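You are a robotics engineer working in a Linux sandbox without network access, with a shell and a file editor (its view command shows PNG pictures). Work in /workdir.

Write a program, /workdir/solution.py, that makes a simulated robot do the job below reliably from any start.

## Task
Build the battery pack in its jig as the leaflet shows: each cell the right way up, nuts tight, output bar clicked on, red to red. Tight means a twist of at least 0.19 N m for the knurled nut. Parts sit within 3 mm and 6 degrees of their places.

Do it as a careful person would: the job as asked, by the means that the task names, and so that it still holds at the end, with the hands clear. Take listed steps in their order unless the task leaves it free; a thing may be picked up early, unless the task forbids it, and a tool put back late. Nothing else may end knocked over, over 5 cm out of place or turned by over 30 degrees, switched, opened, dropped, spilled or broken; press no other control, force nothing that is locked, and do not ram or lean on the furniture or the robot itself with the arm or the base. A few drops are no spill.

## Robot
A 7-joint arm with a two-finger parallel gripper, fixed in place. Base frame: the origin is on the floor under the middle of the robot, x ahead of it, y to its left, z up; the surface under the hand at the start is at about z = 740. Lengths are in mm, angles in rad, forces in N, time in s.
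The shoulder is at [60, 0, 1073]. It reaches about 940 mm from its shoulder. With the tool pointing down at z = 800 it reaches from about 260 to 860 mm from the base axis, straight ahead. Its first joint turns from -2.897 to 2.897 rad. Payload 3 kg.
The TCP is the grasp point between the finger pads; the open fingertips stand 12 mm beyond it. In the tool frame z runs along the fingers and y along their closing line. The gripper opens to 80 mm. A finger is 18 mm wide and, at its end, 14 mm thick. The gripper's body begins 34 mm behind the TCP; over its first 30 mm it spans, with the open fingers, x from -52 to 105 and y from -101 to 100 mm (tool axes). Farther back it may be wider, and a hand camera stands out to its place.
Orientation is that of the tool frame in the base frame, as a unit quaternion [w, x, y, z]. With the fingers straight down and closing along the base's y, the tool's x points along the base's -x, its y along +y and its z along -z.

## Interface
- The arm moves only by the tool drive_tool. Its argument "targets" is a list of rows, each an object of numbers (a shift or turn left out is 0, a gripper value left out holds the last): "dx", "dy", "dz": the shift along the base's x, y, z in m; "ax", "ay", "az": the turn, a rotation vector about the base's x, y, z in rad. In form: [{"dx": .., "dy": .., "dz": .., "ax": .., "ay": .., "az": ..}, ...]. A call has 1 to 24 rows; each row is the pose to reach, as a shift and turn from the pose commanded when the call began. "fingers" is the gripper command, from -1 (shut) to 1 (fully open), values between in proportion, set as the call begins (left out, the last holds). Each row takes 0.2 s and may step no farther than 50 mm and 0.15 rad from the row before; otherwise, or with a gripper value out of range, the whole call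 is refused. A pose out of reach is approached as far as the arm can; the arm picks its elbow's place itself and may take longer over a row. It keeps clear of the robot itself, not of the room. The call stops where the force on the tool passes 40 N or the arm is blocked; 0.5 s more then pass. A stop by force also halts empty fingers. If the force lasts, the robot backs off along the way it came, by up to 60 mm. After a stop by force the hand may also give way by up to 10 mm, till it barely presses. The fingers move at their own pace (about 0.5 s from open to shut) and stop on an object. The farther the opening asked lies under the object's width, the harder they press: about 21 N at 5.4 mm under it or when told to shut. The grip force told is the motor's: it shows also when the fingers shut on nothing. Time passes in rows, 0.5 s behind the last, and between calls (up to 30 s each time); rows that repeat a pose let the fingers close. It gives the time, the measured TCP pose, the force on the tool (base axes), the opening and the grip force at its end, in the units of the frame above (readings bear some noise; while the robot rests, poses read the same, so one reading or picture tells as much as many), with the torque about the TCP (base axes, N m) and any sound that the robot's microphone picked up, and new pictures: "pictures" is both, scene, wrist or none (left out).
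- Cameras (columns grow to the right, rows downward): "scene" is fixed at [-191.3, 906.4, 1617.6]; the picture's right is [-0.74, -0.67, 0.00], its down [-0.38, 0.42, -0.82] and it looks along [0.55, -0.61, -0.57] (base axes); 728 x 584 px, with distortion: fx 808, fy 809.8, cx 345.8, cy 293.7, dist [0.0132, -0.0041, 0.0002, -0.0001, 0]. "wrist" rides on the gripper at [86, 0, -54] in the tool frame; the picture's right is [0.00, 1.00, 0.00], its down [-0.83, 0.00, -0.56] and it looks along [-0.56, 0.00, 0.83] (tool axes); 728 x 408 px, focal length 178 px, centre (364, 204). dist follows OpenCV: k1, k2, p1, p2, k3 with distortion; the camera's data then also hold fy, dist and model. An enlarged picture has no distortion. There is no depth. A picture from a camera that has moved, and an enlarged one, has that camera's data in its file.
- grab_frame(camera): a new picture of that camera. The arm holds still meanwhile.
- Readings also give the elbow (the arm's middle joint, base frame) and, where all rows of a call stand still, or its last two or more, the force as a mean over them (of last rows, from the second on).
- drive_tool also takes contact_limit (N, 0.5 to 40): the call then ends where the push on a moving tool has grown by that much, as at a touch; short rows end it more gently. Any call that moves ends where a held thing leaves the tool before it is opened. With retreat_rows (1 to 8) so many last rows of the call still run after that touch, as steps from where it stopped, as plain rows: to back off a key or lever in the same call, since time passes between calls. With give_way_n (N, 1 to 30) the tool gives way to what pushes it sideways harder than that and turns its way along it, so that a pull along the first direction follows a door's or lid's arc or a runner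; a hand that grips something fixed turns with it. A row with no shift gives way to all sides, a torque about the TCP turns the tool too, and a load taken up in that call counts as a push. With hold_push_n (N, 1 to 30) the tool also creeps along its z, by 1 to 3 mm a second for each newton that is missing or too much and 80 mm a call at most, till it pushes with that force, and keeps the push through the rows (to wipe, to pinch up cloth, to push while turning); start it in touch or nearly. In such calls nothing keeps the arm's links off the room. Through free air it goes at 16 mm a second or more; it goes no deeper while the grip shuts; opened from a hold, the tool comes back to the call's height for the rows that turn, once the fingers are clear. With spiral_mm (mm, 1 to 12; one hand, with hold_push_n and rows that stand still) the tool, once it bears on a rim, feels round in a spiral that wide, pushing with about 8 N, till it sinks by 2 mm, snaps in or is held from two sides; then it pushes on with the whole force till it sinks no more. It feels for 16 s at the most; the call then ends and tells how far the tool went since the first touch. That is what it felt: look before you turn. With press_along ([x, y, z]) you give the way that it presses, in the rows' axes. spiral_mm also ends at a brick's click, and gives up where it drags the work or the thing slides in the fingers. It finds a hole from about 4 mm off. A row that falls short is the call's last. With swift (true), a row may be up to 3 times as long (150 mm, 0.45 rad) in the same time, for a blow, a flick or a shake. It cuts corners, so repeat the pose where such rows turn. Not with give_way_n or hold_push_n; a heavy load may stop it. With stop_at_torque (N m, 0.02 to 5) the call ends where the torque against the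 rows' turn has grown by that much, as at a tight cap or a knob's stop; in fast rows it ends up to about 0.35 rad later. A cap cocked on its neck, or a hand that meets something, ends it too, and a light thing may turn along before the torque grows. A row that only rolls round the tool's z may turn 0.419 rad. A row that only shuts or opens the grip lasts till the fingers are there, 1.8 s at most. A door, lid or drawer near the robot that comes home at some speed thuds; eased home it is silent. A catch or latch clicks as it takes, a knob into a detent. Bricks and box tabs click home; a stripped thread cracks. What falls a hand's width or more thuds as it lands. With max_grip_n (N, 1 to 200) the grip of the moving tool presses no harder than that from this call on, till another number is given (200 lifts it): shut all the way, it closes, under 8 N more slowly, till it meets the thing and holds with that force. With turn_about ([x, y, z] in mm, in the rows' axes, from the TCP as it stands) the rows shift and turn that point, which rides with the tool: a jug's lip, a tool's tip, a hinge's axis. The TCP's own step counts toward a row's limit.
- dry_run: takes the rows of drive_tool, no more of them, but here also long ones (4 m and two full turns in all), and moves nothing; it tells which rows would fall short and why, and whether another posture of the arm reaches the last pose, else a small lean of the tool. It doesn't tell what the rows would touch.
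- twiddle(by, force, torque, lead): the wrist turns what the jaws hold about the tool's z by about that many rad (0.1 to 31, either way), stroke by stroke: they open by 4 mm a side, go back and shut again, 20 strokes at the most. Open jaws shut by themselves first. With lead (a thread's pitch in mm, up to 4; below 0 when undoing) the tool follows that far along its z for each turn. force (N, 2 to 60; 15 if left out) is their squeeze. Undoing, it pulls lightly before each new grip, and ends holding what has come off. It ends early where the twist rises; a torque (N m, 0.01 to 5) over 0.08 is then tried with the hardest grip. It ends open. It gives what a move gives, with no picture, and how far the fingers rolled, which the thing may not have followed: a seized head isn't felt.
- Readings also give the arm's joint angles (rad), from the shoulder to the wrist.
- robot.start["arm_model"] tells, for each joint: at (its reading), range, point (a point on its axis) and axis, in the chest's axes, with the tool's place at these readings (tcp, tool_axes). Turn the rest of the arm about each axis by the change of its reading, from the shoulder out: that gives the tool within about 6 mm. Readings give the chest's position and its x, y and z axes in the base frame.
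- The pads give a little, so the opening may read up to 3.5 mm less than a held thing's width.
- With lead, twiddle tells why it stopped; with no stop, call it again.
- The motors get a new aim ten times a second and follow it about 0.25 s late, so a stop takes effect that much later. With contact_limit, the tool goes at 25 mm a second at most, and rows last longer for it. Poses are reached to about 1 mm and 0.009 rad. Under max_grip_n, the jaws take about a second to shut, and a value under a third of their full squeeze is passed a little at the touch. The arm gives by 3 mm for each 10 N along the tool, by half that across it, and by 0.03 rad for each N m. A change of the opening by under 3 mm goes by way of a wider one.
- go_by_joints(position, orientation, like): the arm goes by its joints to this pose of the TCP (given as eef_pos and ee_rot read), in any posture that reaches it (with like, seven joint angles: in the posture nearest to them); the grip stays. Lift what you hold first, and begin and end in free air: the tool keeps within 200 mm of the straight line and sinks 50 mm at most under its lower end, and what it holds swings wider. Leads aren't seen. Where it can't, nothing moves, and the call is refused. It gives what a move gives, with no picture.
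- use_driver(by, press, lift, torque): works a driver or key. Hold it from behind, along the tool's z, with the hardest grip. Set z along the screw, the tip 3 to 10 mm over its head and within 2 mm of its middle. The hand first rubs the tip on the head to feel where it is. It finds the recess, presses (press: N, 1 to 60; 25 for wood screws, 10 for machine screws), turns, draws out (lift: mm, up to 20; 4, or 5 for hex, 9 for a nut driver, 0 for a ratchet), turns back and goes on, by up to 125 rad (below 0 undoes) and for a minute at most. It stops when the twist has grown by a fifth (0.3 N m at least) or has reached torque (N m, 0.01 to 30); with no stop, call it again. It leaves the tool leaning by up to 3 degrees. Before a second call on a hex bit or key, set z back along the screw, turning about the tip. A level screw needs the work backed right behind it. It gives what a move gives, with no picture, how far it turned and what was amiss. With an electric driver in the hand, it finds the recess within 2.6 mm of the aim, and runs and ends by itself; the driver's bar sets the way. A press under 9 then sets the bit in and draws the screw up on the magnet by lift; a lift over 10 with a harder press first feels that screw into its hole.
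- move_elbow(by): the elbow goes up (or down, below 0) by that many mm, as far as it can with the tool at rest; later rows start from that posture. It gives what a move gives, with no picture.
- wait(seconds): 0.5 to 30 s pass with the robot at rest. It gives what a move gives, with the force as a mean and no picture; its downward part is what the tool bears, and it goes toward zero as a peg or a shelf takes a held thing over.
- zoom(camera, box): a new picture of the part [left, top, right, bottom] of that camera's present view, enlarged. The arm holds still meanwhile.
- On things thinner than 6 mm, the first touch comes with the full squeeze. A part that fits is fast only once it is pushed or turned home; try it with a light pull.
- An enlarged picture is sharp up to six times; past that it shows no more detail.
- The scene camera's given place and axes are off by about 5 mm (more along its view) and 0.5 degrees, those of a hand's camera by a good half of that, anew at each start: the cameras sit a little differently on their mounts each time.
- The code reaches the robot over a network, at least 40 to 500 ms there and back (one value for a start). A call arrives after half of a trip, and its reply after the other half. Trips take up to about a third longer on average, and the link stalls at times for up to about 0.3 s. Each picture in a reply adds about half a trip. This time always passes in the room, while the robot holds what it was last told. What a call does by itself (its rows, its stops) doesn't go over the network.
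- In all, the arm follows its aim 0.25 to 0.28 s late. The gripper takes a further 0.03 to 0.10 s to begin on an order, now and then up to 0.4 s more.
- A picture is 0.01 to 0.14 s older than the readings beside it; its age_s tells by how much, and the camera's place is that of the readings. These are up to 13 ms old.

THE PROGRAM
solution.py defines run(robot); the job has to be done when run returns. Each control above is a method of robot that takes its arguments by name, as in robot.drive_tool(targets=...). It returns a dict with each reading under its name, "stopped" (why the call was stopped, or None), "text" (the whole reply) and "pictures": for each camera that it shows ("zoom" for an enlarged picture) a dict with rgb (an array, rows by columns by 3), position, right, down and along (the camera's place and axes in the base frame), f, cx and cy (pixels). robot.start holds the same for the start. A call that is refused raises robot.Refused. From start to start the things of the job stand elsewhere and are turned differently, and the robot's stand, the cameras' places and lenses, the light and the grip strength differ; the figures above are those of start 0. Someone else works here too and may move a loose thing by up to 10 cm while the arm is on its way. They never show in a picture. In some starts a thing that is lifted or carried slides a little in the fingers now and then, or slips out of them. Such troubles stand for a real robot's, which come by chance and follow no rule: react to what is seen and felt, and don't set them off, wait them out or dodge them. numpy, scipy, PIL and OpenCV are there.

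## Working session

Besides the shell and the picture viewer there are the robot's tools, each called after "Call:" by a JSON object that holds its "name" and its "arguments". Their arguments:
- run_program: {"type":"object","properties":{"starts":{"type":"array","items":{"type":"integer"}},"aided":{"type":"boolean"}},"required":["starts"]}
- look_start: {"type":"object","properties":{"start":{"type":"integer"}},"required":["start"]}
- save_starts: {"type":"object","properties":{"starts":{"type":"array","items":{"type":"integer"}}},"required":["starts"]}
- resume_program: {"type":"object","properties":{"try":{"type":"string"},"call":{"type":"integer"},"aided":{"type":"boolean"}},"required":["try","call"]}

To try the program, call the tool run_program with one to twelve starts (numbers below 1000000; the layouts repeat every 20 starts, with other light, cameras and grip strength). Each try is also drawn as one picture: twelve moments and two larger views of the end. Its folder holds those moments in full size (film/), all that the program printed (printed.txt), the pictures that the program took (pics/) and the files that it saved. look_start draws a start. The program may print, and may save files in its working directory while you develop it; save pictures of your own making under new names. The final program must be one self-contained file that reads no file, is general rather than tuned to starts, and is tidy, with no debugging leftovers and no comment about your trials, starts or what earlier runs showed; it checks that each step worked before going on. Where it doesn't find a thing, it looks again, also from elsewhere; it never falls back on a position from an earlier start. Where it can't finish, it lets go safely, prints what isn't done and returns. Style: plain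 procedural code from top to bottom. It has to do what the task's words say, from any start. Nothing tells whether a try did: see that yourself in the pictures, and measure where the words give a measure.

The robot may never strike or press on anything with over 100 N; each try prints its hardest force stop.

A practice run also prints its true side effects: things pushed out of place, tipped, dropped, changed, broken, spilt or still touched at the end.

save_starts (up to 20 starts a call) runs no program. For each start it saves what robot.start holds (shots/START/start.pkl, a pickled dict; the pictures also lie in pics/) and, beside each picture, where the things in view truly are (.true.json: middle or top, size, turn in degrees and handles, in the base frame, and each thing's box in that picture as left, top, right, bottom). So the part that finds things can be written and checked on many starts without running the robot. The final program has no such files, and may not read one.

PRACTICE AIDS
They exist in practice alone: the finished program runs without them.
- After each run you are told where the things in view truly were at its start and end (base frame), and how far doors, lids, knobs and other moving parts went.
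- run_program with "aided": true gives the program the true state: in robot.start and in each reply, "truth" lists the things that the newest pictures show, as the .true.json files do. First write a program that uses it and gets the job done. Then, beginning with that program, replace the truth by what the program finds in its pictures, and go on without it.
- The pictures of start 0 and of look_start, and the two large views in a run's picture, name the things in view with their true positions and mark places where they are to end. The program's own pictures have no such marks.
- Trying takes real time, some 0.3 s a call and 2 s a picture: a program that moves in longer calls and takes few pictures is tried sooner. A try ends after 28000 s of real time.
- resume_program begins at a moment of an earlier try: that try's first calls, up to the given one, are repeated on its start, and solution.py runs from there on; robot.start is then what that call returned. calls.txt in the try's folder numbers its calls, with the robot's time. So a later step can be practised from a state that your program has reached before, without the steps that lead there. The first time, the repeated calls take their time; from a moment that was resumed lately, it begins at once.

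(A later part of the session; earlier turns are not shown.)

```bash
cd /workdir; for s in 0 5; do grep -h "fit look_back.* jig" runs/019_start$s/log.txt | sed 's/.*jig \([0-9.]*\) moved.*\] \(\[[^]]*\]\) tilt.*yaw/\1 \2/' | tr '\n' ';'; echo; done; for r in runs/01[0-3]_start0 runs/00[89]_start0; do echo $r; head -c 600 $r/printed.txt | head -5; done | cut -c1-200 | head -40
```

```text
0.92 [621.  119.5 740. ] 89.9  ;0.93 [621.1 119.5 740. ] 89.9  ;0.90 [620.9 119.8 740. ] 89.9  ;0.91 [621.1 120.1 740. ] 90.1  ;0.92 [620.9 120.2 740. ] 90.1  ;0.95 [620.9 120.2 740. ] 90.1  ;0.91 [620.7 120.3 740. ] 90.1  ;0.96 [620.5 120.4 740. ] 89.8  ;0.78 [620.9 120.2 740. ] 89.9  ;0.78 [621.1 120.2 740. ] 89.9  ;0.80 [621.  120.2 740. ] 89.9  ;0.75 [621.2 119.9 740. ] 90.0  ;0.60 [621.2 120.1 740. ] 89.9  ;0.88 [621.1 119.9 740. ] 90.0  ;0.20 [620.7 119.9 740. ] 89.9  ;0.10 [621.1 119.8 740. ] 90.0  ;
0.93 [619.1 120.4 739.9] 89.9  ;0.91 [619.5 120.8 739.9] 90.0  ;0.91 [619.4 120.8 739.9] 90.0  ;0.95 [619.8 120.4 739.9] 89.8  ;0.93 [619.8 120.3 739.9] 89.7  ;0.96 [619.9 120.2 739.9] 89.7  ;0.88 [619.7 120.3 739.9] 89.7  ;0.99 [619.5 120.3 739.9] 89.6  ;0.70 [619.6 120.4 739.9] 89.5  ;0.79 [619.4 120.4 739.9] 90.0  ;0.95 [619.4 120.6 739.9] 90.0  ;0.80 [619.3 120.4 739.9] 90.1  ;0.37 [619.5 120.3 739.9] 90.2  ;0.91 [619.4 120.6 739.9] 90.0  ;0.50 [619.6 120.6 739.9] 90.2  ;0.00 [619.4 120.6 739.9] 90.0  ;
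runs/010_start0
 t 195.4 p [ 593.3 -177.6  898.6] err [ 1.3 -1.6 -1.4] [ 3. -3.  4.] F [0.3, 0.7, -0.1] T [0.01, -0.04, -0.02] gap 29.9 0.0 
settle t 197.1 p [ 591.  -172.8  794.8] err [-1.   3.2 -1.2] [ 2. -1.  1.] F [-0.3, 0.6, 0.0] T [-0.01, 0.0, 0.03] gap 29.9 0.0 
settle0 t 198.2 p [ 591.6 -176.4  795.7] err [-1.2  2.2 -1.3] [ 3. -2.  3.] F [0.4, 0.4, -0.1] T [-0.02, 0.03, 0.05] gap 29.9 0.1 
down t 200.0 p [ 591.6 -178.4  768.6] err [-1.2  0.2 -0.4] [ 3. -2.  3.] F [-0.5, 0.4, -0.5] T [-0.01, 0.03, -0.01] gap 29.9 0.1 
shut t 201.4 p [ 591.5 -178.4  768.6] err [-1.3  0.2 -0.4] [ 4. -1.  3.] F [1.0, -0.2runs/011_start0
 t 301.5 p [ 667.4 -213.7  900.5] err [1.4 1.3 0.5] [6. 0. 4.] F [0.9, 0.4, -0.1] T [0.03, 0.0, -0.02] gap 41.9 0.0 
settle t 302.9 p [ 665.8 -212.8  787.8] err [-0.2  2.2  1.8] [ 2. -2.  4.] F [-0.4, 0.6, 0.2] T [-0.01, -0.01, 0.03] gap 41.9 0.0 
settle0 t 304.1 p [ 666.9 -215.8  785.7] err [0.7 1.  1.1] [ 4. -4.  7.] F [0.4, 0.4, -0.1] T [-0.02, 0.03, 0.05] gap 41.9 0.1 
settle1 t 305.1 p [ 666.1 -215.1  785.7] err [0.7 1.  0.9] [-1.  1.  0.] F [-0.2, 0.7, -0.4] T [0.01, 0.02, 0.0] gap 41.9 0.1 
settle2 t 306.2 p [ 666.  -215.1  784.7] err [ 0.6  0.9 -0.3] [ 2. -2.  8.] F [-0.4, -0.2, 0.1] Truns/012_start0
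 t 455.9 p [620.5  36.3 915.3] err [ 1.  -2.1 -2.3] [ 1. -2.  0.] F [0.6, -0.1, 0.5] T [-0.03, -0.01, -0.01] gap 37.9 0.0 
 t 458.4 p [ 630.1 -306.4  901.4] err [1.1 1.6 1.4] [7. 5. 6.] F [0.0, 1.1, 0.1] T [-0.05, 0.02, 0.02] gap 41.9 0.1 
 t 460.0 p [ 638.9 -369.9  830.2] err [ 0.3 -1.1  0.4] [-3.  2.  5.] F [1.0, 1.1, 0.8] T [-0.03, 0.03, 0.0] gap 41.9 0.1 
settle t 461.3 p [ 631.  -326.5  777.2] err [-1.2  1.6  0.2] [1. 2. 4.] F [0.5, 0.0, 0.4] T [0.04, -0.01, 0.02] gap 41.9 0.0 
settle0 t 462.4 p [ 631.2 -328.2  777.1] err [-1.9  1.1  0.3] [ 2.  3. -2.] F [-0.5, -0.2, 0.1] T [0.03, 0.02, 0runs/013_start0
 t 526.6 p [620.3  36.6 899. ] err [ 0.9 -1.  -0.5] [0. 0. 0.] F [0.7, -0.3, 0.0] T [-0.02, 0.0, -0.01] gap 0.0 9.8 
 t 530.5 p [619.   37.4 895. ] err [-1.2 -0.8  5. ] [   21.    14. -1786.] F [-0.4, 0.6, 0.1] T [-0.01, -0.01, 0.03] gap 34.0 0.1 out of reach, approached as far as the arm can: row 11 (row 11: joint 
settle t 532.3 p [619.8  37.  870.9] err [-0.4 -1.2  5.9] [   21.    14. -1786.] F [0.4, -0.1, -0.5] T [0.03, 0.05, 0.01] gap 34.0 0.1 
settle0 t 533.2 p [619.9  37.  871. ] err [-0.6 -2.2 10.7] [ -35.  -24. 3068.] runs/008_start0
 t 3.2 p [608.5 537.9 903.5] err [ 0.5 -0.1  3.5] [-1.  4.  1.] F [0.1, 0.1, -1.1] T [0.0, -0.02, 0.01] gap 40.1 0.0 
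settle t 4.5 p [608.3 537.9 830.4] err [ 0.3 -0.1  0.4] [1. 4. 0.] F [0.6, -0.1, 0.4] T [-0.03, -0.01, -0.01] gap 40.1 0.0 
down t 6.2 p [606.5 539.  804.9] err [-1.5  1.   0.9] [1. 1. 0.] F [-0.4, 0.2, 0.5] T [-0.02, 0.02, 0.0] gap 40.1 0.0 
shut t 7.3 p [606.5 538.8 804.9] err [-1.5  0.8  0.9] [1. 4. 0.] F [0.3, 0.5, 0.6] T [0.02, 0.03, 0.0] gap 20.4 21.5 mean force: [0.17, 0.0, 0.14]
lift t 8.8 p [608.4 536.3 924.4] err [ 0.4 -1.7 -0.6] [1. 4. 0.] F [1.0, -0.3, -1.5] T [-0.0runs/009_start0
 t 165.1 p [736.3 342.9 929.6] err [ 2.3  0.9 -0.4] [-3. -0. -2.] F [0.6, 0.1, 0.4] T [-0.04, -0.02, -0.02] gap 80.0 0.1 
settle t 166.7 p [735.4 342.7 782.9] err [ 1.4  0.7 -2.1] [-1. -4.  2.] F [0.6, 0.1, -0.3] T [-0.01, 0.03, 0.01] gap 80.0 0.1 
settle0 t 167.8 p [734.7 341.7 785.1] err [ 1.8  0.3 -1.6] [-2. -8.  4.] F [0.4, -0.1, -0.5] T [0.03, 0.05, 0.01] gap 80.0 0.1 
settle1 t 168.9 p [733.9 342.3 785. ] err [ 1.6  0.6 -1.6] [ 4. -4. -4.] F [0.7, -0.4, 0.4] T [0.02, 0.0, 0.01] gap 80.0 0.2 
settle2 t 169.9 p [734.  341.2 785. ] err [ 1.6 -0.2 -1.6] [ 2. -9. -1.] F [-0.3, 0.1, -0.4] T [-
```

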